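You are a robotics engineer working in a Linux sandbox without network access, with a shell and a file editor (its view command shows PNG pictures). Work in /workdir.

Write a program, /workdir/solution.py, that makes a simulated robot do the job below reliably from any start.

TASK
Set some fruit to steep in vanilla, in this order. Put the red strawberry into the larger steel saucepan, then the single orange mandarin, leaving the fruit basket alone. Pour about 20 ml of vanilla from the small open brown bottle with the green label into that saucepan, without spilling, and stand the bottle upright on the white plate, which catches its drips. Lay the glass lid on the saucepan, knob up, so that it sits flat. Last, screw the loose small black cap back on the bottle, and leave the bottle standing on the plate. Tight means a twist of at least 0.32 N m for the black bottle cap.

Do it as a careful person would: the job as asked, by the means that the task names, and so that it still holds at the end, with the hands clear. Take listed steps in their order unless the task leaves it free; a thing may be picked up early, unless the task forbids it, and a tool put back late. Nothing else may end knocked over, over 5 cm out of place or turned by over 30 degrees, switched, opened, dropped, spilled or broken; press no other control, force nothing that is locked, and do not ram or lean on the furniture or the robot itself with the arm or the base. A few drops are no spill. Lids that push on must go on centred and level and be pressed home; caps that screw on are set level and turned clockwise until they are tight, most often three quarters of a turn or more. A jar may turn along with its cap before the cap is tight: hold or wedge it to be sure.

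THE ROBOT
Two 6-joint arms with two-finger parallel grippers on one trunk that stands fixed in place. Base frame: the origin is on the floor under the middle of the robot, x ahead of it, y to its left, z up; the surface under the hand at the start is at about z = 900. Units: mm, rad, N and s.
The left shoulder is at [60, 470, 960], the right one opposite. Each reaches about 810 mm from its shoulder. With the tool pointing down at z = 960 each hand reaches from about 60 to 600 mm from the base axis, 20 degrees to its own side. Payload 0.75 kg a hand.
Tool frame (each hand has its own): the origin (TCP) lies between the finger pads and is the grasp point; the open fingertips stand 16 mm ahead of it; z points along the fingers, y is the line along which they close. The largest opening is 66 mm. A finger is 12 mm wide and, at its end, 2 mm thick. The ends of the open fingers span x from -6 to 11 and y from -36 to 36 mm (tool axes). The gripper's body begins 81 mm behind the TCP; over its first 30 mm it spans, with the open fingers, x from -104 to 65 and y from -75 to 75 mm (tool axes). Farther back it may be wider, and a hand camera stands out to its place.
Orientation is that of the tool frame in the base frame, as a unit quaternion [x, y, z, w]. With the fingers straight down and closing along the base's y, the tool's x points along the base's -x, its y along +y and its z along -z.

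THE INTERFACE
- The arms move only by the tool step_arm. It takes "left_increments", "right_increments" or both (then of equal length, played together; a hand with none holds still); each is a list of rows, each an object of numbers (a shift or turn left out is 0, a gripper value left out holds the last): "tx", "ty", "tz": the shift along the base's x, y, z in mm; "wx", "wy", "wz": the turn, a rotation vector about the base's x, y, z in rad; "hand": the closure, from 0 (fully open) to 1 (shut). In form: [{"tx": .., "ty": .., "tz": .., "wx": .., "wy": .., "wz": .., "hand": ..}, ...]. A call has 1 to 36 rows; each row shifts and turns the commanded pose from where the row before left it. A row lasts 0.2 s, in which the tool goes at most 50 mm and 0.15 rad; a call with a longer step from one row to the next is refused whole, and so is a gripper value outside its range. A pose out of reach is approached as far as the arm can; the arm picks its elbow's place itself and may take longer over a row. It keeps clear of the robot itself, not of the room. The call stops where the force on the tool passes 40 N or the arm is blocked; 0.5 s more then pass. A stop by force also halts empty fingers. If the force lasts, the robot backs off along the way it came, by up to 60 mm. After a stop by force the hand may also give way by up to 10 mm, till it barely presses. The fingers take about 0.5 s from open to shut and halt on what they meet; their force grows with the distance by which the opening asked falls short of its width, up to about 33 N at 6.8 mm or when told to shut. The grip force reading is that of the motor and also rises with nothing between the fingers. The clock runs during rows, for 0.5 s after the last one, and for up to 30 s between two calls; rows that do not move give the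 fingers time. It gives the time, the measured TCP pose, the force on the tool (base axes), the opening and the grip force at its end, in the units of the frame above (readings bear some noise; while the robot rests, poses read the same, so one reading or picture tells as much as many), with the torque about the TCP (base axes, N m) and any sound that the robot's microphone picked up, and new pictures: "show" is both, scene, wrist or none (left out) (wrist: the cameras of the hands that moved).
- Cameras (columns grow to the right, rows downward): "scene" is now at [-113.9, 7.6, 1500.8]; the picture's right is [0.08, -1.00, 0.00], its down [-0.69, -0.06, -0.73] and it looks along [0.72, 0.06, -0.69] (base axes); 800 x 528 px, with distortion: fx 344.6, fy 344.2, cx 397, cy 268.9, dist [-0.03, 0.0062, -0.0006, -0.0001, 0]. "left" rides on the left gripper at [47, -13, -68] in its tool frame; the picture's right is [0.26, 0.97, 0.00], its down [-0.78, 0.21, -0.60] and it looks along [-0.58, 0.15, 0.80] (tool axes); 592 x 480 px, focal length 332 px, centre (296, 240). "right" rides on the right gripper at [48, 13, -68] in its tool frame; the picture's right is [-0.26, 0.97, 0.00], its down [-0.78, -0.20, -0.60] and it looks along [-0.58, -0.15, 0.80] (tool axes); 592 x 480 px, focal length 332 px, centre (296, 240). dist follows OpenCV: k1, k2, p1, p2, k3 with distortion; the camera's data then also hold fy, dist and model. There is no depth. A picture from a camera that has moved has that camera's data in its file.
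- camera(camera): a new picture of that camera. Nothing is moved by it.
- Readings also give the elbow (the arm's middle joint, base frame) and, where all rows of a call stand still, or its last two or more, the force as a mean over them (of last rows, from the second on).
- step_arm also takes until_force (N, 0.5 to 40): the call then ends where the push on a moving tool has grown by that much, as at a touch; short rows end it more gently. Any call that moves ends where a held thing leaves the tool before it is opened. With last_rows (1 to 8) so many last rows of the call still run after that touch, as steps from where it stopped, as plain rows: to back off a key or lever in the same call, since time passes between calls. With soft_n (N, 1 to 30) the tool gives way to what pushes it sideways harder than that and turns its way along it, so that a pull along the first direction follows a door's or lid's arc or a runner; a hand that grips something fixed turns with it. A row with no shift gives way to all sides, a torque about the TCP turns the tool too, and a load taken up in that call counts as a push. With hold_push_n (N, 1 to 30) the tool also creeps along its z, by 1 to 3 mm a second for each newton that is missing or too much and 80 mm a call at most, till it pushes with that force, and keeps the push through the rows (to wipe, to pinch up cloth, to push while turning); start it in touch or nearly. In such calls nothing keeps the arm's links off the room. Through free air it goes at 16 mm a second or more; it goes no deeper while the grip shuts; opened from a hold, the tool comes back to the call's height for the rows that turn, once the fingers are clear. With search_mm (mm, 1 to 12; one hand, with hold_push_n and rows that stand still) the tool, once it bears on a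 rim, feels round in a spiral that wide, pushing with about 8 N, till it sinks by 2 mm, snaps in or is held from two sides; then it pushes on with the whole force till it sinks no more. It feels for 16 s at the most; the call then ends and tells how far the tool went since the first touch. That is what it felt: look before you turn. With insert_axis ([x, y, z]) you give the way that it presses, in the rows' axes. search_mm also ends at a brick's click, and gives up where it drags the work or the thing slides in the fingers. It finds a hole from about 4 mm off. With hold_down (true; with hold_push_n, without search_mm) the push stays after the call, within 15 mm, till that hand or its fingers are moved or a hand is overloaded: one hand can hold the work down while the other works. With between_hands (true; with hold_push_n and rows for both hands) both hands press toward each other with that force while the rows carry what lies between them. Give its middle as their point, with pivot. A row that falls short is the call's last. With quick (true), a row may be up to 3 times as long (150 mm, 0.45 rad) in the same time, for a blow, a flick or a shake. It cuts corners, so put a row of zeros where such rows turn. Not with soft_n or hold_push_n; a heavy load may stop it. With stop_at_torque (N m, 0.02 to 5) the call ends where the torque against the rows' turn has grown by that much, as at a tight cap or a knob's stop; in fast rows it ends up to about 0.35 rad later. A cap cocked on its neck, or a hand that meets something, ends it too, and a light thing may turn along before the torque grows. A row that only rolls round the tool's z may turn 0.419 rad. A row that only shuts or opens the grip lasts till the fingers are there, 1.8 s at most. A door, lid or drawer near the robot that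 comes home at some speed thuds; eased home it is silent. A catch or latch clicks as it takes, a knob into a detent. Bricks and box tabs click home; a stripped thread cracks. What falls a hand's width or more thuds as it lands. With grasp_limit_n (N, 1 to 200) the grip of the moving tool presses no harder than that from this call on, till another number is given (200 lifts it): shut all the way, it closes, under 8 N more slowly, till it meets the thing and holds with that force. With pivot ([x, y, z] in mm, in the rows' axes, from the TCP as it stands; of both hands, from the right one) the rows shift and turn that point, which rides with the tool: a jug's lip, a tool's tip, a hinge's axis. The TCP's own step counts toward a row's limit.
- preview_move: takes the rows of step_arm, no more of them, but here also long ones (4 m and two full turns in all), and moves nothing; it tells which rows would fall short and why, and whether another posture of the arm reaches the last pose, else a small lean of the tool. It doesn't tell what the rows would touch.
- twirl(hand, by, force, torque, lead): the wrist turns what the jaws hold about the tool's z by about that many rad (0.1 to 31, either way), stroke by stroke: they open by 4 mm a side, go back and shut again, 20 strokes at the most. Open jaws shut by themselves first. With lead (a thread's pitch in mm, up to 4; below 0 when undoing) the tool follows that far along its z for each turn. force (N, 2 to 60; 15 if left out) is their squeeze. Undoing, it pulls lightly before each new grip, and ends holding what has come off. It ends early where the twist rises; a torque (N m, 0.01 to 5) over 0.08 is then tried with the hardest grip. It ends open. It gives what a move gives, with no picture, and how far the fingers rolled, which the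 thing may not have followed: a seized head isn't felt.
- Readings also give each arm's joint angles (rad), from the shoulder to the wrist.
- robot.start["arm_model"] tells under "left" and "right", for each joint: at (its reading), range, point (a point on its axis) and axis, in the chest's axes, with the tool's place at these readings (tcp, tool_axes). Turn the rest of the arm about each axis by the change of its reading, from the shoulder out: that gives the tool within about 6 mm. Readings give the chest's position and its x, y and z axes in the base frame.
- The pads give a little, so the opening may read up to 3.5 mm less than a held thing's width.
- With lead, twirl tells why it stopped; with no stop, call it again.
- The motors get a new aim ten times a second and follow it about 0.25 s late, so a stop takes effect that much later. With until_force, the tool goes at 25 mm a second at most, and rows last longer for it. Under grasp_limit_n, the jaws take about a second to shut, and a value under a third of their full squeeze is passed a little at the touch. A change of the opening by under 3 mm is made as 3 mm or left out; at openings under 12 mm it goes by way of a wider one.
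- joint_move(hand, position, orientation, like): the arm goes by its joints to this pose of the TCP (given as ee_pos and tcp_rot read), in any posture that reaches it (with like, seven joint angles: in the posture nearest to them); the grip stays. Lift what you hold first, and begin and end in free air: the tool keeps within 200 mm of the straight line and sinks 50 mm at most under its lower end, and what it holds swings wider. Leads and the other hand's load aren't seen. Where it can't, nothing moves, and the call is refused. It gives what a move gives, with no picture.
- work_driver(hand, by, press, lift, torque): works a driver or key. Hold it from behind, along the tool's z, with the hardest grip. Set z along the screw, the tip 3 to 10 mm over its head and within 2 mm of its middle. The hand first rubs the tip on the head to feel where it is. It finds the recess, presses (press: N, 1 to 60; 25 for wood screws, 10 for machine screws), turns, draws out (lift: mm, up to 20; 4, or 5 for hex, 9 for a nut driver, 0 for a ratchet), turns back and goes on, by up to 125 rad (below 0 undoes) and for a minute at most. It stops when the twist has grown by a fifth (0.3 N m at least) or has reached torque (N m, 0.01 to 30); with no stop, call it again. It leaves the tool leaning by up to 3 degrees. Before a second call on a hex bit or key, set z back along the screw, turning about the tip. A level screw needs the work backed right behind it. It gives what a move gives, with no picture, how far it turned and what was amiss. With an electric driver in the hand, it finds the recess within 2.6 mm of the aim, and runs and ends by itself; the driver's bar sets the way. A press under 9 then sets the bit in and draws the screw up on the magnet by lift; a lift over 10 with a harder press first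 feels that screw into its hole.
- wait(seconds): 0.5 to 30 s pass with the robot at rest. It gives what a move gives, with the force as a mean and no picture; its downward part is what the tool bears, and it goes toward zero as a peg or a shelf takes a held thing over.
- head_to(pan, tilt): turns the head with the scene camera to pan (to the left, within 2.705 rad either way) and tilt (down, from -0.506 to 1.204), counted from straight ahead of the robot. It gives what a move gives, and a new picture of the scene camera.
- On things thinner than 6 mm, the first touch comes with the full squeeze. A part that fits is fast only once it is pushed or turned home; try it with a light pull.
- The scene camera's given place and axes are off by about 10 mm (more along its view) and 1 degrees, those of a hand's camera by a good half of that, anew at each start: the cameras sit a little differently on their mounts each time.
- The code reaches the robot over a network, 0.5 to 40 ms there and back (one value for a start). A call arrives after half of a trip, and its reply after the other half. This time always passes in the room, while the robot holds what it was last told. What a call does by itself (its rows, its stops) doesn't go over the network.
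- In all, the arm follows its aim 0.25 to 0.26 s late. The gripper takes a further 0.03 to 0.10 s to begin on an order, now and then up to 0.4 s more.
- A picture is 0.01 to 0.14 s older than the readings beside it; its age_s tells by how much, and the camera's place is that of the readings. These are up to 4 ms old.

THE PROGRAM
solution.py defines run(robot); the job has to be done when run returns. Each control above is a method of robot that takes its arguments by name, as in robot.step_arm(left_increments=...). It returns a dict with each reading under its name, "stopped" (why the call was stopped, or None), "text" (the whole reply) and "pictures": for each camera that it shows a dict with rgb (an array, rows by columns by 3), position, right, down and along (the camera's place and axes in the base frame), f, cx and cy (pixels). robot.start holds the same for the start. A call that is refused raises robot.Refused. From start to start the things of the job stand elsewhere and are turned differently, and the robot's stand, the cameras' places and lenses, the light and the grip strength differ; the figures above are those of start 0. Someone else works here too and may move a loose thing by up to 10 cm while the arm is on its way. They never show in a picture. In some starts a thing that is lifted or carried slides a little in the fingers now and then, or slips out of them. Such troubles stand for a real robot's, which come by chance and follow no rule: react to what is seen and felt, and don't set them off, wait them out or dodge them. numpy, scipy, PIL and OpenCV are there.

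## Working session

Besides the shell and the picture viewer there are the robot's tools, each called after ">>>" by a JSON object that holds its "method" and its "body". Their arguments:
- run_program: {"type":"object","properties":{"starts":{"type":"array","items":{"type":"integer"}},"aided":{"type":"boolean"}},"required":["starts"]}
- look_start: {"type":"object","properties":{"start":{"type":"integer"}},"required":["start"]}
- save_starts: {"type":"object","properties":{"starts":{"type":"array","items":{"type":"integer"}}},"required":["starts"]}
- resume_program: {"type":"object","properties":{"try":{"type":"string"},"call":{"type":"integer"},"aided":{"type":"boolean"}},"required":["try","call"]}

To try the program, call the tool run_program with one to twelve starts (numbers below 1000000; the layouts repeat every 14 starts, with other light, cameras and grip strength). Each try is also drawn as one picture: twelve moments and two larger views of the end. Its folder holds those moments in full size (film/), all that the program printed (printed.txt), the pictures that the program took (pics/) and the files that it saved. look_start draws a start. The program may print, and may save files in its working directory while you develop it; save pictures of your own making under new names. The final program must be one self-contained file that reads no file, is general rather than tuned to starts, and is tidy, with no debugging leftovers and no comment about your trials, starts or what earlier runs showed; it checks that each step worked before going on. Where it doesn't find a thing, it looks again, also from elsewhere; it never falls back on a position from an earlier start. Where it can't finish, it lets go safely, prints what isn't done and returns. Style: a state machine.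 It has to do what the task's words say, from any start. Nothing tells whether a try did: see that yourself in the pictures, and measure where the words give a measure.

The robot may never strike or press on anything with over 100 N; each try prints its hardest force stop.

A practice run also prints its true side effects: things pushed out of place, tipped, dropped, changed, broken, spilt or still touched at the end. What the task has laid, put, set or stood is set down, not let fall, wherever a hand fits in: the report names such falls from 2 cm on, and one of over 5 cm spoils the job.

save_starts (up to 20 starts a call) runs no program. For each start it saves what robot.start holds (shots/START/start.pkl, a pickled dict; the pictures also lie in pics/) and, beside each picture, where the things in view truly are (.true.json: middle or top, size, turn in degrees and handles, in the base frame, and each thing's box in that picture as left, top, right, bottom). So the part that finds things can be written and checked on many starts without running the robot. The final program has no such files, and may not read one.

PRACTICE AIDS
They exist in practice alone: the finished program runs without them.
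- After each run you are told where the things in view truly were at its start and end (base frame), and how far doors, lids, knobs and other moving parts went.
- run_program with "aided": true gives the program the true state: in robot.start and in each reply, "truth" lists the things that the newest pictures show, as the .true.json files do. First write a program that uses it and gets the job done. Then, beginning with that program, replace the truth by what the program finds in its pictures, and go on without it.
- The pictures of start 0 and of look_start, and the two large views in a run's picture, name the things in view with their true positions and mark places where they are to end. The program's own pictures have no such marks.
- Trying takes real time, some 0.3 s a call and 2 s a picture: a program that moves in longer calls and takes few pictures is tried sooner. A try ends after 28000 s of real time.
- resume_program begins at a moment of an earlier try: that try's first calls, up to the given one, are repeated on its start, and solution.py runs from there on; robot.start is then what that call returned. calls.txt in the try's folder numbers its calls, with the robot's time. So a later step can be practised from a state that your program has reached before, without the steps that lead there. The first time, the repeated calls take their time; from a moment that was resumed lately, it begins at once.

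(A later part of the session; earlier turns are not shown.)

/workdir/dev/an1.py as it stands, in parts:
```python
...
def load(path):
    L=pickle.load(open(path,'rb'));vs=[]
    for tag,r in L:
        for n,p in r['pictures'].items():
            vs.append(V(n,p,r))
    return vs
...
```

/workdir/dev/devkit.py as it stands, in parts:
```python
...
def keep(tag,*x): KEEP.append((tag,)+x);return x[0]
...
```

```bash
cd /workdir/dev; awk '/STATE hold_bottle/{f=1} f' ../runs/045_start32/log.txt | cut -c1-190 | head -70
```

```text
[288 408] STATE hold_bottle
[291 417]     fit plate [397.9  -9.5 900. ] [396.3  -9.5 900. ] 1.00 0.85
[291 417]   sight plate [396.3  -9.5 900. ] truth ([393.0, -10.0, 910.0], 0) [1381]
[293 419]     fit bottle [369.4  19.  906. ] [369.9  23.4 906. ] 0.52 1.00
[293 419]   sight bottle [369.9  23.4 906. ] truth ([366.0, 22.0, 968.0], 0) [1368]
[295 425]   align bottle False [-1.2  7.8 -6.3] [1.9 1.5 0.7] 1.07 0.62 ([366.0, 22.0, 968.0], 0)
[297 427]   settled left [ 0.2  0.6 -0.4] [-0.1 -0.   0.3] 1
[299 429]   align bottle False [-0.8  0.7  0.9] [0.2 0.  0. ] 0.88 0.69 ([366.0, 22.0, 968.0], 0)
[300 430]   settled left [ 0.   0.9 -1.2] [0.1 0.4 0.1] 1
[301 431]   took bottle left w47.4 tilt 75 [ 0.   1.1 -1. ] [0.1 0.3 0.1]
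[302 431]   hold bottle w47.4 [-0.2  0.4  0. ] [-0.   0.1  0.2] 0.72 0.56 False ([367.0, 21.0, 968.0], 0)
[302 431] STATE seat_cap
[303 434]   settled left [-0.4 -1.8  1.1] [-0.1 -0.5 -0. ] 0
[304 436]   shifted [375.2 -40.7 909.7] [373.9 -40.2 907.5]
[308 445]   mouth [ 367.2  -45.7 1031.5] [-2.5  0.7 -1.5] 0.59 2.00 ([367.0, -44.0, 969.0], 3)
[309 445]   hold cap w25.7 [-0.5  0.  -0.8] [-0.  -0.1  0. ] 0.50 0.52 True ([351.0, -63.0, 1070.0], 4)
[311 448]   settled right [ 0.1  0.3 -4.3] [-0.4  0.4  0. ] 1
[317 454]   settled right [0.5 2.2 1. ] [ 0.5 -0.4  0.1] 4
[320 456]   seating [ -0.5  -0.3 -11.7] cap-bottle [-2. -2. 59.] tilts 3 3 yaws 178.0 -130.0 b [368.0, -44.0, 969.0]
[321 458] STATE tighten_cap
[325 463]   settled right [ 0.2 -0.5 -1.4] [ 0.2 -0.2 -0.1] 1
[328 468]   stroke q5 -1.53 w 25.7 twist 0.00 -> 0.07 cap-bottle [-3. -3. 59.] tilts 4 4 yaws 110.0 -131.0 b [367.0, -45.0, 969.0] False
[332 474]   settled right [-0.8 -0.2 -0.4] [ 0.1 -0.2 -0. ] 1
[334 478] STOP stopped in row 11 (right hand): the force on the tool passed its limit at 40 N (the readings ar spans [583, 520]
[335 478]   stroke q5 -2.08 w 25.1 twist 0.00 -> -0.03 cap-bottle [-3. -2. 59.] tilts 3 3 yaws 73.0 -131.0 b [367.0, -46.0, 970.0] True
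[337 479]   stroke q5 -2.07 w 25.1 twist 0.00 -> 0.04 cap-bottle [-3. -3. 59.] tilts 3 3 yaws 72.0 -131.0 b [366.0, -46.0, 970.0] False
[339 481]   stroke q5 -2.05 w 25.1 twist 0.00 -> 0.06 cap-bottle [-2. -2. 59.] tilts 3 3 yaws 71.0 -131.0 b [366.0, -46.0, 970.0] False
[341 482]   stroke q5 -2.03 w 25.1 twist 0.00 -> 0.10 cap-bottle [-3. -2. 59.] tilts 3 3 yaws 70.0 -131.0 b [366.0, -46.0, 970.0] False
[343 484]   stroke q5 -2.01 w 25.1 twist 0.00 -> 0.05 cap-bottle [-3. -2. 59.] tilts 3 3 yaws 68.0 -131.0 b [366.0, -46.0, 970.0] False
[345 485]   stroke q5 -2.00 w 25.1 twist 0.00 -> 0.06 cap-bottle [-2. -2. 58.] tilts 3 3 yaws 68.0 -131.0 b [366.0, -46.0, 970.0] False
[347 486]   stroke q5 -1.97 w 25.1 twist 0.00 -> 0.11 cap-bottle [-3. -2. 59.] tilts 3 3 yaws 66.0 -131.0 b [366.0, -46.0, 969.0] False
[349 488]   stroke q5 -1.95 w 25.1 twist 0.00 -> 0.08 cap-bottle [-3. -2. 59.] tilts 3 3 yaws 65.0 -131.0 b [366.0, -46.0, 969.0] False
[351 489]   stroke q5 -1.93 w 25.1 twist 0.00 -> 0.07 cap-bottle [-3. -2. 59.] tilts 3 3 yaws 64.0 -131.0 b [366.0, -46.0, 969.0] False
[353 490]   stroke q5 -1.91 w 25.1 twist 0.00 -> 0.02 cap-bottle [-3. -2. 59.] tilts 3 3 yaws 63.0 -131.0 b [366.0, -46.0, 969.0] False
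[355 492]   stroke q5 -1.89 w 25.1 twist 0.00 -> 0.07 cap-bottle [-3. -2. 59.] tilts 3 3 yaws 62.0 -131.0 b [366.0, -46.0, 969.0] False
[357 493]   stroke q5 -1.87 w 25.1 twist 0.00 -> 0.03 cap-bottle [-2. -2. 59.] tilts 3 3 yaws 60.0 -131.0 b [366.0, -46.0, 969.0] False
[359 494]   stroke q5 -1.86 w 25.1 twist 0.00 -> 0.07 cap-bottle [-2. -3. 59.] tilts 3 3 yaws 60.0 -131.0 b [366.0, -45.0, 969.0] False
[361 496]   stroke q5 -1.83 w 25.1 twist 0.00 -> 0.05 cap-bottle [-3. -2. 58.] tilts 3 3 yaws 58.0 -131.0 b [366.0, -46.0, 970.0] False
[363 497]   stroke q5 -1.81 w 25.1 twist 0.00 -> 0.06 cap-bottle [-3. -2. 59.] tilts 3 3 yaws 57.0 -131.0 b [366.0, -46.0, 969.0] False
[367 503]   settled right [-0.2  0.8  1.3] [ 0.4 -0.2 -0.3] 1
[368 504] TRUTH moved black bottle cap [364.0, -48.0, 1028.0] [364.0, -50.0, 1031.0] 4 tcp [array([ 367. ,  -46.9, 1038. ]), array([364.7, -46.2, 974.5])]
[369 508] TRUTH moved black bottle cap [364.0, -50.0, 1031.0] [364.0, -48.0, 1028.0] 3 tcp [array([ 366.4,  -47.3, 1041.6]), array([364.6, -47.8, 977.2])]
[370 508]   stroke q5 -1.54 w 25.1 twist 0.00 -> 0.08 cap-bottle [-2. -2. 58.] tilts 3 3 yaws -12.0 -131.0 b [366.0, -46.0, 970.0] False
[373 512]   settled right [-0.1 -0.2  1.1] [ 0.3 -0.1  0.1] 1
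[376 518]   stroke q5 -1.54 w 25.7 twist 0.00 -> 0.12 cap-bottle [-3. -2. 56.] tilts 3 4 yaws -80.0 -132.0 b [367.0, -46.0, 972.0] False
[380 523]   settled right [ 0.1 -1.2 -1.9] [-0.1 -0.1 -0. ] 1
[383 528]   stroke q5 -1.55 w 19.8 twist 0.00 -> 0.16 cap-bottle [-3.  0. 56.] tilts 3 3 yaws -111.0 -134.0 b [365.0, -46.0, 970.0] False
[383 528] TROUBLE tighten_cap the bottle's neck is bare
[383 528] STATE recover
[388 539] TRUTH moved black bottle cap [361.0, -47.0, 1026.0] [391.0, -10.0, 1031.0] 1 tcp [array([ 355.4, -425.3, 1166.9]), array([364.7, -46.3, 975. ])]
[388 539]   settled left [-0.7  0.7 -3.3] [-0.2  0.1  0. ] 0
[389 541] TRUTH moved black bottle cap [391.0, -10.0, 1031.0] [391.0, -7.0, 1025.0] 1 tcp [array([ 355.2, -425.4, 1166.3]), array([390.9,  -9.9, 978.8])]
[389 541]   shifted [396.2  -8.1 906.6] [396.3  -9.5 906. ]
[391 544] STATE take_cap
[394 553]     fit cap [396.7 -61.8 906. ] [396.7 -61.8 906. ] 0.00 1.00
[394 553]     fit cap [506.8 -36.7 906. ] [515.8 -36.9 906. ] 0.21 1.00
[394 553]     fit cap [511.6   2.  906. ] [511.6   2.  906. ] 0.00 1.00
[394 553]     fit cap [498.7 -59.2 906. ] [503. -63. 906.] 0.27 1.00
[394 553]     fit cap [284.4 -59.2 906. ] [285.4 -59.7 906. ] 0.35 1.00
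[394 553]     fit cap [396.7 -61.8 900. ] [396.7 -61.8 900. ] 0.00 0.82
[394 553]     fit cap [270.2 -36.8 900. ] [272.1 -31.  900. ] 0.23 1.00
[394 553]     fit cap [308.7   6.1 900. ] [309.6   7.  900. ] 0.27 0.46
[394 553]     fit cap [477.1  38.6 900. ] [478.9  35.1 900. ] 0.31 0.70
[394 553]     fit cap [285. -87. 900.] [285.7 -85.9 900. ] 0.32 1.00
[394 553]   sight cap None truth ([392.0, -9.0, 1025.0], 0) [1450]
[396 560]     fit cap [396.7 -61.8 906. ] [396.7 -61.8 906. ] 0.00 1.00
[396 560]     fit cap [510.   -2.8 906. ] [514.3  -2.6 906. ] 0.30 1.00
[396 560]     fit cap [508.4 -27.  906. ] [512.  -32.3 906. ] 0.41 1.00
[396 560]     fit cap [269.9 -67.3 906. ] [266.4 -64.8 906. ] 0.22 0.59
[396 560]     fit cap [466.5 -99.5 906. ] [468.3 -98.  906. ] 0.24 1.00
```

```bash
cd /workdir/dev; for r in 045_start17 045_start27 045_start30 042_start24 042_start25 042_start26; do echo == $r; grep -E "seating|stroke|STOP" ../runs/$r/log.txt | awk '/seating/{f=1} f' | sed 's/cap-bottle//; s/tilts//; s/stopped in//; s/twist 0.00 ->//' | cut -c1-125; done
```

```text
== 045_start17
[314 464]   seating [-0.2 -1.1 -8.6]  [-1. -1. 60.]  1 1 yaws 174.0 159.0 b [368.0, -44.0, 968.0]
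[322 478]   stroke q5 -1.51 w 25.5  0.05  [-1. -1. 59.]  1 1 yaws 106.0 158.0 b [365.0, -47.0, 970.0] False
[323 479] STOP  row 1 (right hand): the force on the tool passed its limit at 40 N (the readings are spans [587, 516]
[330 489]   stroke q5 -1.52 w 25.1  0.12  [-2.  0. 58.]  2 2 yaws 38.0 158.0 b [367.0, -47.0, 971.0] False
[336 498]   stroke q5 -1.51 w 25.5  0.11  [-2.  0. 57.]  2 2 yaws -31.0 158.0 b [367.0, -48.0, 976.0] False
[342 508] STOP  row 11 (right hand): the torque grew by the amount asked; the commanded pose is now  spans [585, 516]
[343 508]   stroke q5 -1.79 w 25.7  -0.12  [-1.  0. 57.]  1 1 yaws -82.0 158.0 b [366.0, -48.0, 974.0] True
[345 509]   stroke q5 -1.79 w 25.7  0.11  [-1.  0. 57.]  1 1 yaws -82.0 158.0 b [366.0, -48.0, 974.0] False
[347 510]   stroke q5 -1.78 w 25.7  0.30  [-1.  0. 56.]  1 1 yaws -82.0 158.0 b [366.0, -47.0, 972.0] False
[349 511]   stroke q5 -1.78 w 25.7  0.48  [ 0.  0. 57.]  1 1 yaws -83.0 158.0 b [365.0, -47.0, 971.0] False
[351 513]   stroke q5 -1.75 w 25.7  0.55  [ 0.  0. 57.]  1 1 yaws -84.0 158.0 b [365.0, -47.0, 971.0] False
== 045_start27
[307 441]   seating [ -0.2  -0.5 -10.2]  [-1.  0. 60.]  1 1 yaws -176.0 53.0 b [383.0, 76.0, 968.0]
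[313 451]   stroke q5 2.65 w 25.8  0.08  [-1.  0. 59.]  0 1 yaws 116.0 53.0 b [383.0, 77.0, 970.0] False
[320 462]   stroke q5 2.65 w 25.6  0.08  [-1. -1. 58.]  1 1 yaws 48.0 53.0 b [383.0, 78.0, 971.0] False
[326 472]   stroke q5 2.65 w 25.6  0.06  [ 0.  0. 57.]  1 1 yaws -21.0 53.0 b [382.0, 77.0, 970.0] False
[332 482]   stroke q5 2.62 w 25.8  0.62  [ 0.  0. 56.]  1 1 yaws -79.0 53.0 b [382.0, 77.0, 970.0] False
[334 483]   stroke q5 2.64 w 25.6  0.58  [ 0. -1. 57.]  1 1 yaws -79.0 53.0 b [383.0, 77.0, 969.0] False
== 045_start30
[310 430]   seating [ 0.5  0.7 -5. ]  [-1.  0. 60.]  1 1 yaws -144.0 27.0 b [396.0, 191.0, 973.0]
[313 431]   seating [ 0.7  1.7 -9.3]  [-1.  0. 60.]  1 1 yaws -144.0 27.0 b [396.0, 190.0, 969.0]
[319 441]   stroke q5 2.25 w 25.6  0.10  [-1.  0. 59.]  1 1 yaws 148.0 27.0 b [395.0, 191.0, 975.0] False
[326 451]   stroke q5 2.25 w 25.4  0.07  [-1. -1. 58.]  1 1 yaws 80.0 27.0 b [396.0, 191.0, 977.0] False
[331 461]   stroke q5 2.25 w 25.1  0.09  [-2.  0. 58.]  2 2 yaws 11.0 28.0 b [396.0, 191.0, 979.0] False
[336 469]   stroke q5 2.24 w 25.3  0.40  [-1. -1. 57.]  1 1 yaws -41.0 27.0 b [396.0, 191.0, 980.0] False
[338 471]   stroke q5 2.26 w 25.1  0.39  [-1. -1. 57.]  1 1 yaws -42.0 27.0 b [396.0, 191.0, 980.0] False
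[340 472]   stroke q5 2.27 w 25.1  0.48  [ 0. -1. 57.]  1 1 yaws -42.0 27.0 b [395.0, 191.0, 980.0] False
[342 473]   stroke q5 2.30 w 25.1  0.48  [ 0. -1. 57.]  1 1 yaws -42.0 27.0 b [395.0, 191.0, 980.0] False
[344 475]   stroke q5 2.31 w 25.3  0.54  [ 0. -1. 56.]  1 1 yaws -42.0 27.0 b [395.0, 191.0, 980.0] False
== 042_start24
[319 466]   seating [-0.8  0.5 -1.6]  [-2. -4. 70.]  5 4 yaws -179.0 -161.0 b [369.0, -46.0, 969.0]
[322 468]   seating [  0.2  -0.4 -13.4]  [-2. -3. 60.]  3 3 yaws 176.0 -161.0 b [369.0, -46.0, 968.0]
[328 478]   stroke q5 -1.54 w 25.5  0.03  [-2. -3. 59.]  3 3 yaws 109.0 -161.0 b [369.0, -46.0, 969.0] False
[333 487]   stroke q5 -1.53 w 25.3  0.10  [-2. -3. 59.]  4 4 yaws 40.0 -162.0 b [369.0, -47.0, 970.0] False
[338 495]   stroke q5 -1.54 w 25.8  0.09  [-2. -3. 58.]  4 4 yaws -27.0 -162.0 b [369.0, -47.0, 969.0] False
[343 506] STOP  row 12 (right hand): the force on the tool passed its limit at 40 N (the readings ar spans [582, 518]
[344 506]   stroke q5 -1.70 w 25.5  -0.07  [-2. -2. 57.]  3 4 yaws -86.0 -162.0 b [368.0, -49.0, 972.0] True
[346 507]   stroke q5 -1.69 w 25.5  0.09  [-2. -2. 57.]  3 4 yaws -86.0 -162.0 b [368.0, -49.0, 972.0] False
[348 508]   stroke q5 -1.67 w 25.5  0.12  [-2. -3. 57.]  3 3 yaws -88.0 -162.0 b [368.0, -48.0, 972.0] False
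[350 510]   stroke q5 -1.65 w 25.5  0.10  [-2. -3. 57.]  3 3 yaws -89.0 -162.0 b [368.0, -48.0, 972.0] False
[352 511]   stroke q5 -1.64 w 25.5  0.05  [-2. -3. 57.]  3 3 yaws -90.0 -162.0 b [368.0, -48.0, 972.0] False
[354 512]   stroke q5 -1.61 w 25.5  0.10  [-2. -3. 57.]  3 3 yaws -91.0 -162.0 b [368.0, -48.0, 972.0] False
[356 514]   stroke q5 -1.59 w 25.5  0.07  [-2. -3. 57.]  3 3 yaws -92.0 -162.0 b [368.0, -48.0, 972.0] False
[358 515]   stroke q5 -1.57 w 25.5  0.07  [-3. -3. 57.]  3 3 yaws -93.0 -162.0 b [369.0, -48.0, 972.0] False
[360 516]   stroke q5 -1.55 w 25.5  0.08  [-2. -2. 57.]  3 3 yaws -94.0 -162.0 b [368.0, -48.0, 971.0] False
[362 518]   stroke q5 -1.53 w 25.5  0.11  [-2. -2. 57.]  3 3 yaws -96.0 -162.0 b [368.0, -48.0, 971.0] False
[364 519]   stroke q5 -1.51 w 25.5  0.09  [-2. -2. 57.]  3 3 yaws -97.0 -162.0 b [368.0, -48.0, 971.0] False
[366 520]   stroke q5 -1.49 w 25.5  0.03  [-2. -2. 57.]  3 4 yaws -98.0 -162.0 b [368.0, -48.0, 972.0] False
[368 522]   stroke q5 -1.47 w 25.5  0.09  [-2. -2. 57.]  3 4 yaws -99.0 -162.0 b [368.0, -48.0, 972.0] False
[370 523]   stroke q5 -1.45 w 25.5  0.13  [-2. -2. 57.]  3 4 yaws -100.0 -162.0 b [368.0, -48.0, 972.0] False
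[372 525]   stroke q5 -1.43 w 25.5  0.06  [-2. -2. 57.]  3 4 yaws -101.0 -162.0 b [368.0, -48.0, 972.0] False
[379 536]   stroke q5 -1.56 w 24.4  0.59  [-4. -2. 57.]  4 4 yaws -147.0 -169.0 b [366.0, -48.0, 972.0] False
[381 538]   stroke q5 -1.54 w 24.4  0.59  [-3. -1. 57.]  4 4 yaws -147.0 -169.0 b [366.0, -48.0, 972.0] False
== 042_start25
[308 444]   seating [-0.7 -1.6 -1.2]  [ 0.  0. 70.]  4 2 yaws -172.0 176.0 b [354.0, -33.0, 969.0]
[311 446]   seating [ -0.3  -0.4 -16.5]  [-1. -1. 60.]  1 1 yaws -175.0 176.0 b [354.0, -33.0, 968.0]
[319 459]   stroke q5 -1.70 w 25.5  0.07  [-2. -1. 59.]  1 2 yaws 116.0 176.0 b [354.0, -34.0, 971.0] False
[326 470]   stroke q5 -1.70 w 25.2  0.12  [-1. -1. 58.]  2 1 yaws 48.0 175.0 b [353.0, -34.0, 971.0] False
[333 480]   stroke q5 -1.71 w 25.5  0.14  [-1. -1. 57.]  2 1 yaws -21.0 175.0 b [353.0, -34.0, 969.0] False
[338 489] STOP  row 12 (right hand): the torque grew by the amount asked; the commanded pose is now  spans [588, 544]
[339 489]   stroke q5 -1.96 w 25.9  -0.25  [-1.  0. 57.]  1 2 yaws -74.0 175.0 b [353.0, -35.0, 970.0] True
[341 490]   stroke q5 -1.95 w 25.9  -0.12  [-1.  0. 57.]  1 1 yaws -74.0 175.0 b [353.0, -35.0, 970.0] False
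[343 492]   stroke q5 -1.95 w 25.9  0.17  [-1.  0. 57.]  1 1 yaws -75.0 175.0 b [353.0, -35.0, 970.0] False
[345 493]   stroke q5 -1.94 w 25.9  0.27  [-1.  0. 57.]  1 1 yaws -75.0 175.0 b [353.0, -35.0, 970.0] False
[347 495]   stroke q5 -1.93 w 25.9  0.49  [-1.  0. 57.]  1 1 yaws -75.0 175.0 b [353.0, -35.0, 970.0] False
[349 496]   stroke q5 -1.91 w 25.9  0.51  [-1. -1. 57.]  1 2 yaws -76.0 175.0 b [352.0, -35.0, 971.0] False
[351 497]   stroke q5 -1.89 w 25.9  0.55  [-1. -1. 56.]  1 1 yaws -78.0 175.0 b [352.0, -35.0, 970.0] False
== 042_start26
[329 487]   seating [ 2.4 -0.1  0.2]  [-1. -1. 70.]  1 2 yaws -56.0 80.0 b [350.0, 34.0, 968.0]
[332 489]   seating [  3.5   0.8 -10.9]  [ 1. -2. 64.]  26 1 yaws -54.0 80.0 b [350.0, 34.0, 968.0]
[339 500]   stroke q5 0.56 w 25.3  0.00  [-2.  4. 68.]  21 1 yaws -115.0 80.0 b [350.0, 35.0, 968.0] False
[346 511]   stroke q5 0.56 w 25.8  0.06  [-2.  2. 66.]  18 1 yaws 179.0 80.0 b [350.0, 35.0, 968.0] False
[353 522]   stroke q5 0.56 w 25.6  0.07  [-1. -1. 59.]  1 1 yaws 115.0 81.0 b [349.0, 36.0, 969.0] False
[360 533]   stroke q5 0.56 w 25.8  0.11  [-1.  0. 58.]  2 1 yaws 46.0 80.0 b [349.0, 36.0, 969.0] False
[366 543] STOP  row 9 (left hand): the force on the tool passed its limit at 40 N (the readings are  spans [535, 590]
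[367 543]   stroke q5 -0.06 w 25.8  -0.04  [ 0.  0. 58.]  1 1 yaws 13.0 80.0 b [349.0, 37.0, 971.0] True
[369 544]   stroke q5 -0.05 w 25.8  0.07  [ 0.  1. 58.]  1 1 yaws 13.0 80.0 b [349.0, 36.0, 970.0] False
[371 546]   stroke q5 -0.03 w 25.8  0.09  [ 0.  1. 58.]  1 1 yaws 12.0 80.0 b [349.0, 36.0, 970.0] False
[373 547]   stroke q5 -0.01 w 25.8  0.06  [ 0.  1. 58.]  1 1 yaws 10.0 80.0 b [349.0, 36.0, 970.0] False
[375 548]   stroke q5 0.01 w 25.8  0.08  [ 0.  1. 58.]  1 1 yaws 9.0 80.0 b [349.0, 36.0, 970.0] False
[377 550]   stroke q5 0.02 w 25.8  0.08  [ 0.  0. 58.]  1 1 yaws 8.0 80.0 b [349.0, 37.0, 971.0] False
[379 551]   stroke q5 0.05 w 25.8  0.07  [ 0.  0. 58.]  1 1 yaws 7.0 80.0 b [349.0, 37.0, 971.0] False
[381 552]   stroke q5 0.06 w 25.8  0.09  [ 0.  0. 57.]  1 1 yaws 6.0 80.0 b [349.0, 37.0, 971.0] False
[383 554]   stroke q5 0.08 w 25.8  0.05  [ 0.  0. 57.]  1 1 yaws 5.0 80.0 b [349.0, 37.0, 971.0] False
[385 555]   stroke q5 0.10 w 25.8  0.06  [ 0.  0. 58.]  1 1 yaws 4.0 80.0 b [349.0, 37.0, 970.0] False
[387 556]   stroke q5 0.12 w 25.8  0.11  [ 0.  0. 58.]  1 1 yaws 3.0 80.0 b [349.0, 37.0, 970.0] False
[389 558]   stroke q5 0.15 w 25.8  0.09  [ 0.  0. 58.]  1 1 yaws 1.0 80.0 b [349.0, 37.0, 970.0] False
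[391 559]   stroke q5 0.16 w 25.8  0.04  [ 0.  0. 58.]  1 1 yaws 0.0 80.0 b [349.0, 37.0, 970.0] False
[393 560]   stroke q5 0.19 w 25.8  0.08  [ 0.  0. 58.]  1 1 yaws -1.0 80.0 b [349.0, 37.0, 970.0] False
[395 562]   stroke q5 0.20 w 25.8  0.07  [ 0.  0. 57.]  1 1 yaws -2.0 80.0 b [349.0, 37.0, 971.0] False
[402 572]   stroke q5 0.56 w 25.6  0.11  [ 0.  0. 57.]  0 0 yaws -70.0 80.0 b [348.0, 38.0, 973.0] False
[409 582]   stroke q5 0.52 w 25.8  0.65  [ 0. -1. 57.]  1 1 yaws -103.0 80.0 b [351.0, 36.0, 968.0] False
[411 584]   stroke q5 0.54 w 25.8  0.62  [ 0. -1. 57.]  1 1 yaws -103.0 80.0 b [351.0, 36.0, 968.0] False
```

```bash
cd /workdir/dev; sed -n '/STATE take_bottle/,/STATE stand_bottle/p' ../runs/045_start30/log.txt | grep -v "pouring tilt" | cut -c1-170; grep pouring ../runs/045_start30/log.txt | tail -8 | cut -c1-100;  sed -n '/STATE leave_bottle/,$p' ../runs/045_start30/log.txt | cut -c1-170
```

```text
[88 152] STATE take_bottle
[91 162]     fit bottle [485.7 -84.5 900. ] [485.7 -84.4 900. ] 0.90 1.00
[91 162]   sight bottle [485.7 -84.4 900. ] truth ([485.0, -83.0, 962.0], 0) [2308]
[92 162]   pour options [(np.float64(3.0), 'left', -1, np.float64(-1.1)), (np.float64(3.3), 'left', 1, np.float64(1.3))]
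[95 170]   align bottle True [ 0.4 -1.5 -0.4] [ 0.1 -0.2 -0.1] 0.84 1.00 ([485.0, -83.0, 962.0], 0)
[96 171]   settled left [ 0.5  1.8 -0.6] [ 0.1  0.2 -0.2] 0
[98 173]   align bottle True [-0.1  0.7  0. ] [-0.1  0.2  0.1] 0.79 0.95 ([485.0, -83.0, 962.0], 0)
[99 174]   settled left [-0.1  0.1 -0.6] [ 0.4  0.  -0.3] 1
[100 175]   took bottle left w47.0 tilt 60 [-0.1  0.1 -0.6] [ 0.4 -0.  -0.3]
[101 178] STOP stopped in row 9 (left hand): the held thing left the tool; the commanded pose is now the measu spans [502, 555]
[101 178] TROUBLE take_bottle the left arm was stopped: stopped in row 9 (left hand): the held thing left the tool; the commanded pose is now the measured one
[101 178] STATE recover
[104 184] STATE take_bottle
[107 191]     fit bottle [486.2 -85.9 900. ] [485.4 -77.9 900. ] 0.90 1.00
[107 191]   sight bottle [485.4 -77.9 900. ] truth ([485.0, -76.0, 962.0], 0) [2354]
[108 191]   pour options [(np.float64(2.9), 'left', -1, np.float64(-1.1)), (np.float64(3.2), 'left', 1, np.float64(1.3))]
[112 202]   align bottle True [ 0.6 -1.6 -0.5] [ 0.2 -0.2 -0.1] 0.85 1.00 ([485.0, -76.0, 962.0], 0)
[113 204]   settled left [ 0.5 -1.6  0.1] [ 0.3  0.  -0.1] 0
[115 205]   align bottle True [-0.5  0.8 -0. ] [-0.1  0.3  0.1] 0.78 0.93 ([485.0, -76.0, 962.0], 0)
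[116 206]   settled left [ 0.1 -0.3 -0. ] [-0.  -0.  -0.1] 1
[117 208]   took bottle left w47.0 tilt 60 [-1.   0.1 -1.6] [ 0.  -0.  -0.3]
[119 210]   hold bottle w47.0 [-1.   0.  -0.9] [ 0.2  1.2 -0.4] 0.70 0.80 True ([484.0, -78.0, 1005.0], 1)
[119 210]   hold bottle w47.0 [10.2 -0.   7.3] [-0.1 -2.   0.2] 0.34 0.59 True ([484.0, -78.0, 1005.0], 1)
[119 210]   hold bottle w47.0 [10.8  0.1 11. ] [-0.3 -7.7  0.5] 0.43 0.55 True ([484.0, -78.0, 1005.0], 1)
[119 210]   hold bottle w47.0 [20.4 -0.8 13.8] [-0.1 -3.  -1. ] 0.43 0.47 True ([484.0, -78.0, 1005.0], 1)
[119 210]   hold bottle w47.0 [29.4 -0.  22. ] [-0.2 -5.6  0.4] 0.50 0.48 True ([484.0, -78.0, 1005.0], 1)
[119 210] STATE pour
[120 210]   hold bottle w47.0 [-0.  0. -0.] [-0.1 -0.   0.1] 0.69 0.80 True ([484.0, -78.0, 1005.0], 1)
[120 210]   hold bottle w47.0 [ 7.  -0.1  5.3] [ 0.  -1.7 -0. ] 0.35 0.71 True ([484.0, -78.0, 1005.0], 1)
[120 210]   hold bottle w47.0 [11.1 -0.2 11.1] [-0.  -7.4  0. ] 0.43 0.54 True ([484.0, -78.0, 1005.0], 1)
[120 210]   hold bottle w47.0 [11.2 -0.  11.1] [-0.2 -6.8  0.4] 0.53 0.53 True ([484.0, -78.0, 1005.0], 1)
[120 210]   hold bottle w47.0 [30.9 -0.2 21.3] [ 0.  -4.  -0.1] 0.50 0.49 True ([484.0, -78.0, 1005.0], 1)
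[124 219]     fit pan [609.7 228.5 900. ] [609.5 228.3 900. ] 0.82 0.93
[124 219]   sight pan [609.5 228.3 900. ] truth ([693.0, 230.0, 949.0], 0, 0.0) [1976]
[125 219]   hold bottle w47.0 [ 0.  -0.1  0.1] [-0.1 -0.3  0.2] 0.64 0.80 False ([553.0, 176.0, 1100.0], 3)
[125 219]   hold bottle w47.0 [7.8 0.1 4.3] [-0.1 -1.4  0.3] 0.34 0.62 False ([553.0, 176.0, 1100.0], 3)
[125 219]   hold bottle w47.0 [11.5 -0.1 10.7] [-0.  -6.4  0.1] 0.49 0.53 False ([553.0, 176.0, 1100.0], 3)
[125 219]   hold bottle w47.0 [20.  -0.7 13.4] [ 0.3 -2.9 -1.3] 0.39 0.46 False ([553.0, 176.0, 1100.0], 3)
[125 219]   hold bottle w47.0 [34.6 -0.1 18.5] [ 0.2  0.9 -0.5] 0.38 0.48 False ([553.0, 176.0, 1100.0], 3)
[128 226]   settled left [ 0.3 -0.6  0.7] [-0.1  0.5 -0.2] 1
[210 290] STATE stand_bottle
[182 254]   pouring tilt 83.7 stains 0 ([564.0, 185.0, 1052.0], 83)
[184 255]   pouring tilt 84.3 stains 5 ([564.0, 185.0, 1052.0], 84)
[186 256]   pouring tilt 84.6 stains 5 ([564.0, 185.0, 1052.0], 84)
[188 257]   pouring tilt 84.6 stains 0 ([564.0, 185.0, 1052.0], 84)
[190 258]   pouring tilt 85.3 stains 23 ([564.0, 185.0, 1051.0], 85)
[192 259]   pouring tilt 85.3 stains 48 ([564.0, 185.0, 1051.0], 85)
[194 260]   pouring tilt 85.9 stains 605 ([564.0, 185.0, 1051.0], 85)
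[200 271]   pouring tilt 88.7 stains 1637 ([564.0, 185.0, 1050.0], 88)
[344 475] STATE leave_bottle
[348 485] TRUTH moved black bottle cap [395.0, 190.0, 1039.0] [396.0, 191.0, 1027.0] 1 tcp [array([389.2, 181.3, 982.8]), array([ 357.8,  425.3, 1165.8])]
[348 485]   settled right [0.1 0.3 4.6] [ 0.1 -0.1  0.1] 0
[349 486]   shifted [394.7 187.4 902. ] [394.8 187.7 906. ]
[351 490] STATE inspect
[354 498]     fit bottle [394.7 187.4 906. ] [396.9 190.  906. ] 0.71 1.00
[354 498]   sight bottle [396.9 190.  906. ] truth ([397.0, 192.0, 968.0], 0) [1024]
```

```bash
cd /workdir/dev; cat v.py; for r in 045_start17 045_start27 045_start30 045_start32 042_start17 042_start24 042_start25 042_start26; do echo $r $(grep pouring ../runs/$r/log.txt | tail -5 | awk '{print $1,$5,$7}' | tr '\n' ';'); done; python - <<'E'
import pickle
for r in ['045_start30','045_start17']:
    k=pickle.load(open('/workdir/runs/%s/keep.pkl'%r,'rb'))
    print([(i,x[0],x[-1]) for i,x in enumerate(k) if x[0] in('pour','after','dry')][-5:])
E
```

```text
from lib import *
import sys
def draw(p,outline,pose,im=None,col=(255,0,255),gamma=0.6):
    if im is None: im=(255*(p.rgb/255.)**gamma).astype(np.uint8)
    for n,pts,_,_ in outline(pose.local(p.pose.p)):
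        for q in p.project(pose.place(pts)):
            if np.all(np.abs(q)<2000): cv2.circle(im,tuple(int(round(v)) for v in q),1,col,-1)
    return im
def show(k):
    p=k[1]
    if k[0]=='sight' and k[3] is not None: im=draw(p,KINDS[k[2]].outline,Pose(k[3]))
    elif k[0]=='fit': im=draw(p,mouth_outline if k[2]=='mouth' else capped_outline if k[2]=='capped' else KINDS[k[2]].outline,k[3])
    elif k[0]=='hold': p=copy.copy(p);p.pose=k[3];im=draw(p,KINDS[k[2]].outline,k[4])
    else: im=(255*(p.rgb/255.)**0.6).astype(np.uint8)
    im=cv2.resize(im,(592,480));cv2.putText(im,'%s %s'%(k[0],k[-1] if isinstance(k[-1],int) else ''),(5,20),0,0.7,(255,255,0),2);return im
if __name__=='__main__':
    ims=[]
    for a in sys.argv[3:]:
        run,ns=a.split(':');K=loadkeep(glob.glob('/workdir/runs/%s*/keep.pkl'%run)[0])
        for n in ns.split(','):
            ims+=[show(k) for k in K if (k[0]==n if n.isalpha() else isinstance(k[-1],int) and k[-1]==int(n))][:(9 if n.isalpha() else 1)]
    save(tile(ims,int(sys.argv[1]),float(sys.argv[2])))
045_start17 [198 82.3 46;[200 82.3 49;[202 82.5 19;[204 83.0 251;[211 86.1 2833;
045_start27 [203 83.2 62;[205 84.0 50;[207 84.4 131;[209 84.3 301;[214 86.9 2992;
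045_start30 [188 84.6 0;[190 85.3 23;[192 85.3 48;[194 85.9 605;[200 88.7 1637;
045_start32 [207 85.8 44;[209 86.3 44;[211 86.7 63;[213 86.7 475;[218 89.5 4769;
042_start17 [193 82.6 3;[195 83.2 36;[197 83.3 57;[199 83.5 638;[203 86.9 4531;
042_start24 [211 84.4 0;[213 84.4 0;[215 85.1 100;[217 85.1 247;[222 88.7 5233;
042_start25 [208 85.6 0;[210 86.0 0;[212 86.3 0;[214 87.0 215;[219 90.7 5872;
042_start26 [219 82.5 2;[221 83.4 2;[223 83.4 153;[225 83.7 300;[229 87.1 6353;
[(82, 'pour', 190), (83, 'pour', 192), (84, 'pour', 194), (85, 'pour', 200), (86, 'after', 210)]
[(67, 'pour', 200), (68, 'pour', 202), (69, 'pour', 204), (70, 'pour', 211), (71, 'after', 216)]
```

```bash
cd /workdir/dev; python v.py 3 0.8 045_start30:192,200,210 045_start17:200,211,216
```

```text
(no output)
```

View /tmp/a.png

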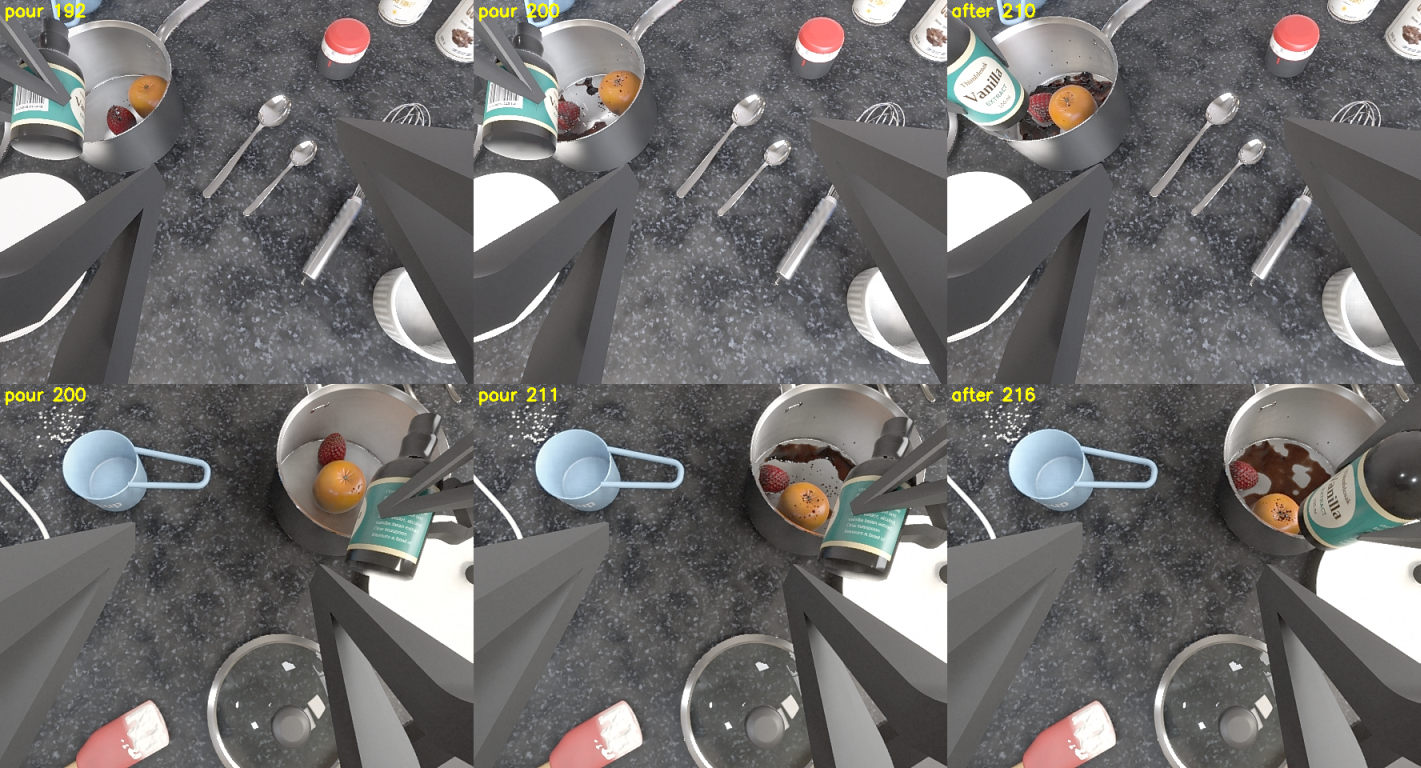

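```bash
cd /workdir/dev; cat lib.py | head -40; sed -n 1,200p parts/20_pictures.py
```

```text
import glob,pickle,time,os
_src=''.join(open(f).read() for f in sorted(glob.glob('/workdir/dev/parts/*.py')))
open('/tmp/_lib.py','w').write(_src)
exec(compile(_src,'/tmp/_lib.py','exec'))
def note(*a): pass
np.set_printoptions(precision=2,suppress=True,linewidth=200)
def save(rgb,path='/tmp/a.png'): cv2.imwrite(path,np.ascontiguousarray(rgb[...,::-1]))
def tile(ims,cols,scale=1.0):
    ims=list(ims)
    while len(ims)%cols: ims.append(np.zeros_like(ims[0]))
    im=np.vstack([np.hstack(ims[k:k+cols]) for k in range(0,len(ims),cols)])
    return cv2.resize(im,None,fx=scale,fy=scale,interpolation=cv2.INTER_AREA if scale<1 else cv2.INTER_CUBIC)
def loadkeep(path):
    out=[]
    for k in pickle.load(open(path,'rb')):
        row=[]
        for x in k:
            if isinstance(x,dict) and 'rgb' in x and 'pose' in x:
                p=Picture.__new__(Picture);p.__dict__.update(x);p.pose=Pose(*x['pose']);p.tones={};p.grey=cv2.cvtColor(p.rgb,cv2.COLOR_RGB2GRAY).astype(np.float32);p.clear=np.unpackbits(x['clear'])[:p.grey.size].reshape(p.grey.shape)>0;x=p
            elif isinstance(x,tuple) and len(x)==2 and getattr(x[1],'shape',0)==(3,3): x=Pose(*x)
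            row.append(x)
        out.append(row)
    return out
TN={'pan':'saucepan','plate':'side plate','lid':'saucepan lid','strawberry':'strawberry','mandarin':'mandarin','bottle':'vanilla extract bottle','cap':'black bottle cap'}
def overlay(p,outline,pose,r,size=260,z=25,img=None,gamma=0.7):
    c=pose.place([0,0,z]);uv=p.project(c);k=size/2/(r*p.f/max(p.pose.local(c)[2],30))
    M=np.array([[k,0,size/2-k*uv[0]],[0,k,size/2-k*uv[1]]])
    im=cv2.warpAffine(p.rgb if img is None else img,M,(size,size),flags=cv2.INTER_CUBIC);im=(255*(im/255.)**gamma).astype(np.uint8)
    for n,pts,_,_ in outline(pose.local(p.pose.p)):
        for q in p.project(pose.place(pts))*k+M[:,2]:
            if np.all(np.abs(q)<2000): cv2.circle(im,tuple(int(round(v)) for v in q),1,(255,0,255),-1)
    return im
def tonergb(p,n): return np.repeat(np.clip(tone(p,n)*100+60,0,255).astype(np.uint8)[...,None],3,2)
# ----------------------------------------------------------------------------------------------
# Pictures, and where the hand cameras sit on the hands
# ----------------------------------------------------------------------------------------------

NOMINAL_MOUNT = {
    hand: Pose([47.7, 12.65 * s, -67.7], Rotation.from_matrix(np.transpose(
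        [[-0.2557 * s, 0.9668, 0.0], [-0.7755, -0.2052 * s, -0.5971], [-0.5772, -0.1526 * s, 0.8022]]
    )).as_matrix()) for hand, s in INWARD.items()}

# The three outline edges of a finger that its camera sees: back, inner side and tip (tool frame,
# y counted from the half opening), with the number of points probed on each.
FINGER_EDGES = ((np.array([[9.32, 4.09, 10.5], [14.36, 14.95, -14.5]]), 16),
                (np.array([[-3.17, 0.43, 10.5], [-15.85, 3.95, -24.5]]), 22),
                (np.array([[4.1, -0.03, 15.42], [-1.9, -0.03, 15.08]]), 6))
FINGER_CORNERS = np.array([[8.4, 0, 15.6], [8.4, 2.5, 15.6], [-1.6, 0, 15.1], [-1.6, 2.5, 15.1],
                           [19, 6, -38], [19, 24, -38], [-22, 5, -42], [-22, 26, -42],
                           [28, 6, -50], [28, 27, -50], [-30, 8, -62], [-30, 28, -62]])


def sample(image, uv):
    return map_coordinates(image, [uv[..., 1], uv[..., 0]], order=1, mode="nearest")


class Picture:
    """An undistorted picture with the pose of its camera."""

    def __init__(self, data, hand=None, opening=MAX_OPENING):
        self.hand, self.opening = hand, opening
        self.f, self.centre = float(data["f"]), np.array([data["cx"], data["cy"]], float)
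        self.K = np.array([[self.f, 0, data["cx"]], [0, self.f, data["cy"]], [0, 0, 1.0]])
        self.rgb = np.ascontiguousarray(data["rgb"], np.uint8)
        if "dist" in data:
            lens = self.K.copy()
            lens[1, 1] = data.get("fy", self.f)
            self.rgb = cv2.undistort(self.rgb, lens, np.array(data["dist"], float), None, self.K)
        self.grey = cv2.cvtColor(self.rgb, cv2.COLOR_RGB2GRAY).astype(np.float32)
        axes = np.stack([data["right"], data["down"], data["along"]], 1)
        self.pose = Pose(data["position"], Rotation.from_matrix(axes).as_matrix())
        self.clear = np.ones(self.grey.shape, bool)
        self.located, self.tones = False, {}

    def project(self, points, pose=None):
        seen = (pose or self.pose).local(points)
        return seen[..., :2] / np.maximum(seen[..., 2:], 1e-3) * self.f + self.centre

    def rays(self, uv):
        flat = (np.asarray(uv, float) - self.centre) / self.f
        return np.concatenate([flat, np.ones_like(flat[..., :1])], -1) @ self.pose.R.T

    def on_level(self, uv, z=COUNTER):
        rays = self.rays(uv)
        return self.pose.p + rays * (z - self.pose.p[2]) / np.minimum(rays[..., 2:], -1e-3)

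    def shows(self, uv, border=2):
        """Which pixel positions lie in the picture and are not behind a finger."""
        height, width = self.grey.shape
        inside = np.all((uv >= border) & (uv <= np.array([width, height]) - 1 - border), -1)
        at = np.where(inside[..., None], np.round(uv), 0).astype(int)
        return inside & self.clear[at[..., 1], at[..., 0]]

    def mask_fingers(self, mount):
        mask = np.zeros(self.grey.shape, np.uint8)
        for side in (-1, 1):
            corners = (FINGER_CORNERS + [0, self.opening / 2, 0]) * [1, side, 1]
            uv = np.clip(self.project(corners, mount), -4000, 4000).astype(np.int32)
            for part in (uv[:8], uv[4:]):
                cv2.fillConvexPoly(mask, cv2.convexHull(part), 1)
        self.clear = cv2.dilate(mask, np.ones((7, 7), np.uint8)) == 0

    def hiding(self, *clouds):
        """A copy of the picture in which what lies behind these clouds of points counts as not shown."""
        mask = np.zeros(self.grey.shape, np.uint8)
        for points in clouds:
            uv = self.project(points[self.pose.local(points)[:, 2] > 10])
            if len(uv):
                cv2.fillConvexPoly(mask, cv2.convexHull(np.clip(uv, -4000, 4000).astype(np.int32)), 1)
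        hidden = copy.copy(self)
        hidden.clear = self.clear & (mask == 0)
        return hidden

    def from_above(self, image, z, low, size, pitch):
        """The image as seen on the level z: columns along x, rows along y, from the corner low."""
        level = np.array([[pitch, 0, low[0]], [0, pitch, low[1]], [0, 0, z]], float)
        level[:, 2] -= self.pose.p
        return cv2.warpPerspective(image, self.K @ self.pose.R.T @ level, tuple(int(n) for n in size),
                                   flags=cv2.INTER_LINEAR | cv2.WARP_INVERSE_MAP)


def slopes_across(channels, uv, normals, steps):
    """How steeply the image rises along each normal; of several channels, how steeply it changes."""
    along = normals[:, None, None, ::-1] * [1, -1] * np.array([-1.5, 0, 1.5])[:, None]
    probes = (uv[:, None] + steps[:, None] * normals[:, None])[:, :, None] + along
    slopes = np.array([np.gradient(sample(image, probes).mean(2), steps, axis=1) for image in channels])
    return slopes[0] if len(channels) == 1 else np.sqrt((slopes**2).mean(0))


def strongest_edges(channels, uv, normals, reach):
    """Along each normal: the offset of the steepest slope, and that slope."""
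    steps = np.arange(-reach, reach + 0.01, 0.25)
    slope = slopes_across(channels, uv, normals, steps)
    peak = slope.max(1)
    near = np.abs(steps - steps[slope.argmax(1)][:, None]) < 2
    weight = np.clip(slope - 0.5 * peak[:, None], 0, None) * near
    return (weight * steps).sum(1) / (weight.sum(1) + 1e-9), peak


def calibrate_mount(hand, pictures):
    """The camera's pose in the tool frame, from the outlines of the fingers against the wall."""
    nominal = NOMINAL_MOUNT[hand]
    edges = []
    for picture in pictures:
        smooth = cv2.GaussianBlur(picture.grey, (0, 0), 0.7)
        slopes = np.gradient(cv2.GaussianBlur(np.log(smooth + 25), (0, 0), 3))
        for side in (-1, 1):
            for index, (ends, count) in enumerate(FINGER_EDGES):
                points = np.linspace(*(ends + [0, picture.opening / 2, 0]) * [1, side, 1], count)
                along = unit(np.diff(picture.project(points[[0, -1]], nominal), axis=0)[0])
                normal = np.array([-along[1], along[0]]) * side * (1 if index else -1)
                rise = np.clip(slopes[1] * normal[0] + slopes[0] * normal[1], -0.05, 0.08)
                edges.append((picture, smooth, rise, points, normal))
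    grid = np.mgrid[-16:16.1:1, -16:16.1:1, -16:16.1:2].reshape(3, -1).T
    score = sum(sample(rise, picture.project(points - grid[:, None], nominal)).mean(1)
                for picture, _, rise, points, _ in edges)
    step = np.r_[grid[np.argmax(score)], 0, 0, 0]

    def misfit(x):
        gaps = []
        for picture, ends, found in seen:
            a, b = picture.project(ends, nominal.nudged(x))
            gaps.append((found - a) @ (unit(b - a)[::-1] * [1, -1]))
        return np.r_[np.concatenate(gaps), x[:3] / 25, x[3:] / 0.035]

    for reach in (10, 5, 3):
        seen = []
        for picture, smooth, _, points, normal in edges:
            uv = picture.project(points, nominal.nudged(step))
            offset, slope = strongest_edges([smooth], uv, np.tile(normal, (len(uv), 1)), reach)
            good = (slope > 3) & picture.shows(uv, 8)
            seen.append((picture, points[[0, -1]], (uv + offset[:, None] * normal)[good]))
        step = least_squares(misfit, step, loss="cauchy", f_scale=reach / 6, x_scale="jac").x
    if np.sum(np.abs(misfit(step)) < 0.7) < 0.7 * sum(len(edge[3]) for edge in edges):
        raise Trouble(f"the {hand} camera does not see its fingers clearly")
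    return nominal.nudged(step)
```

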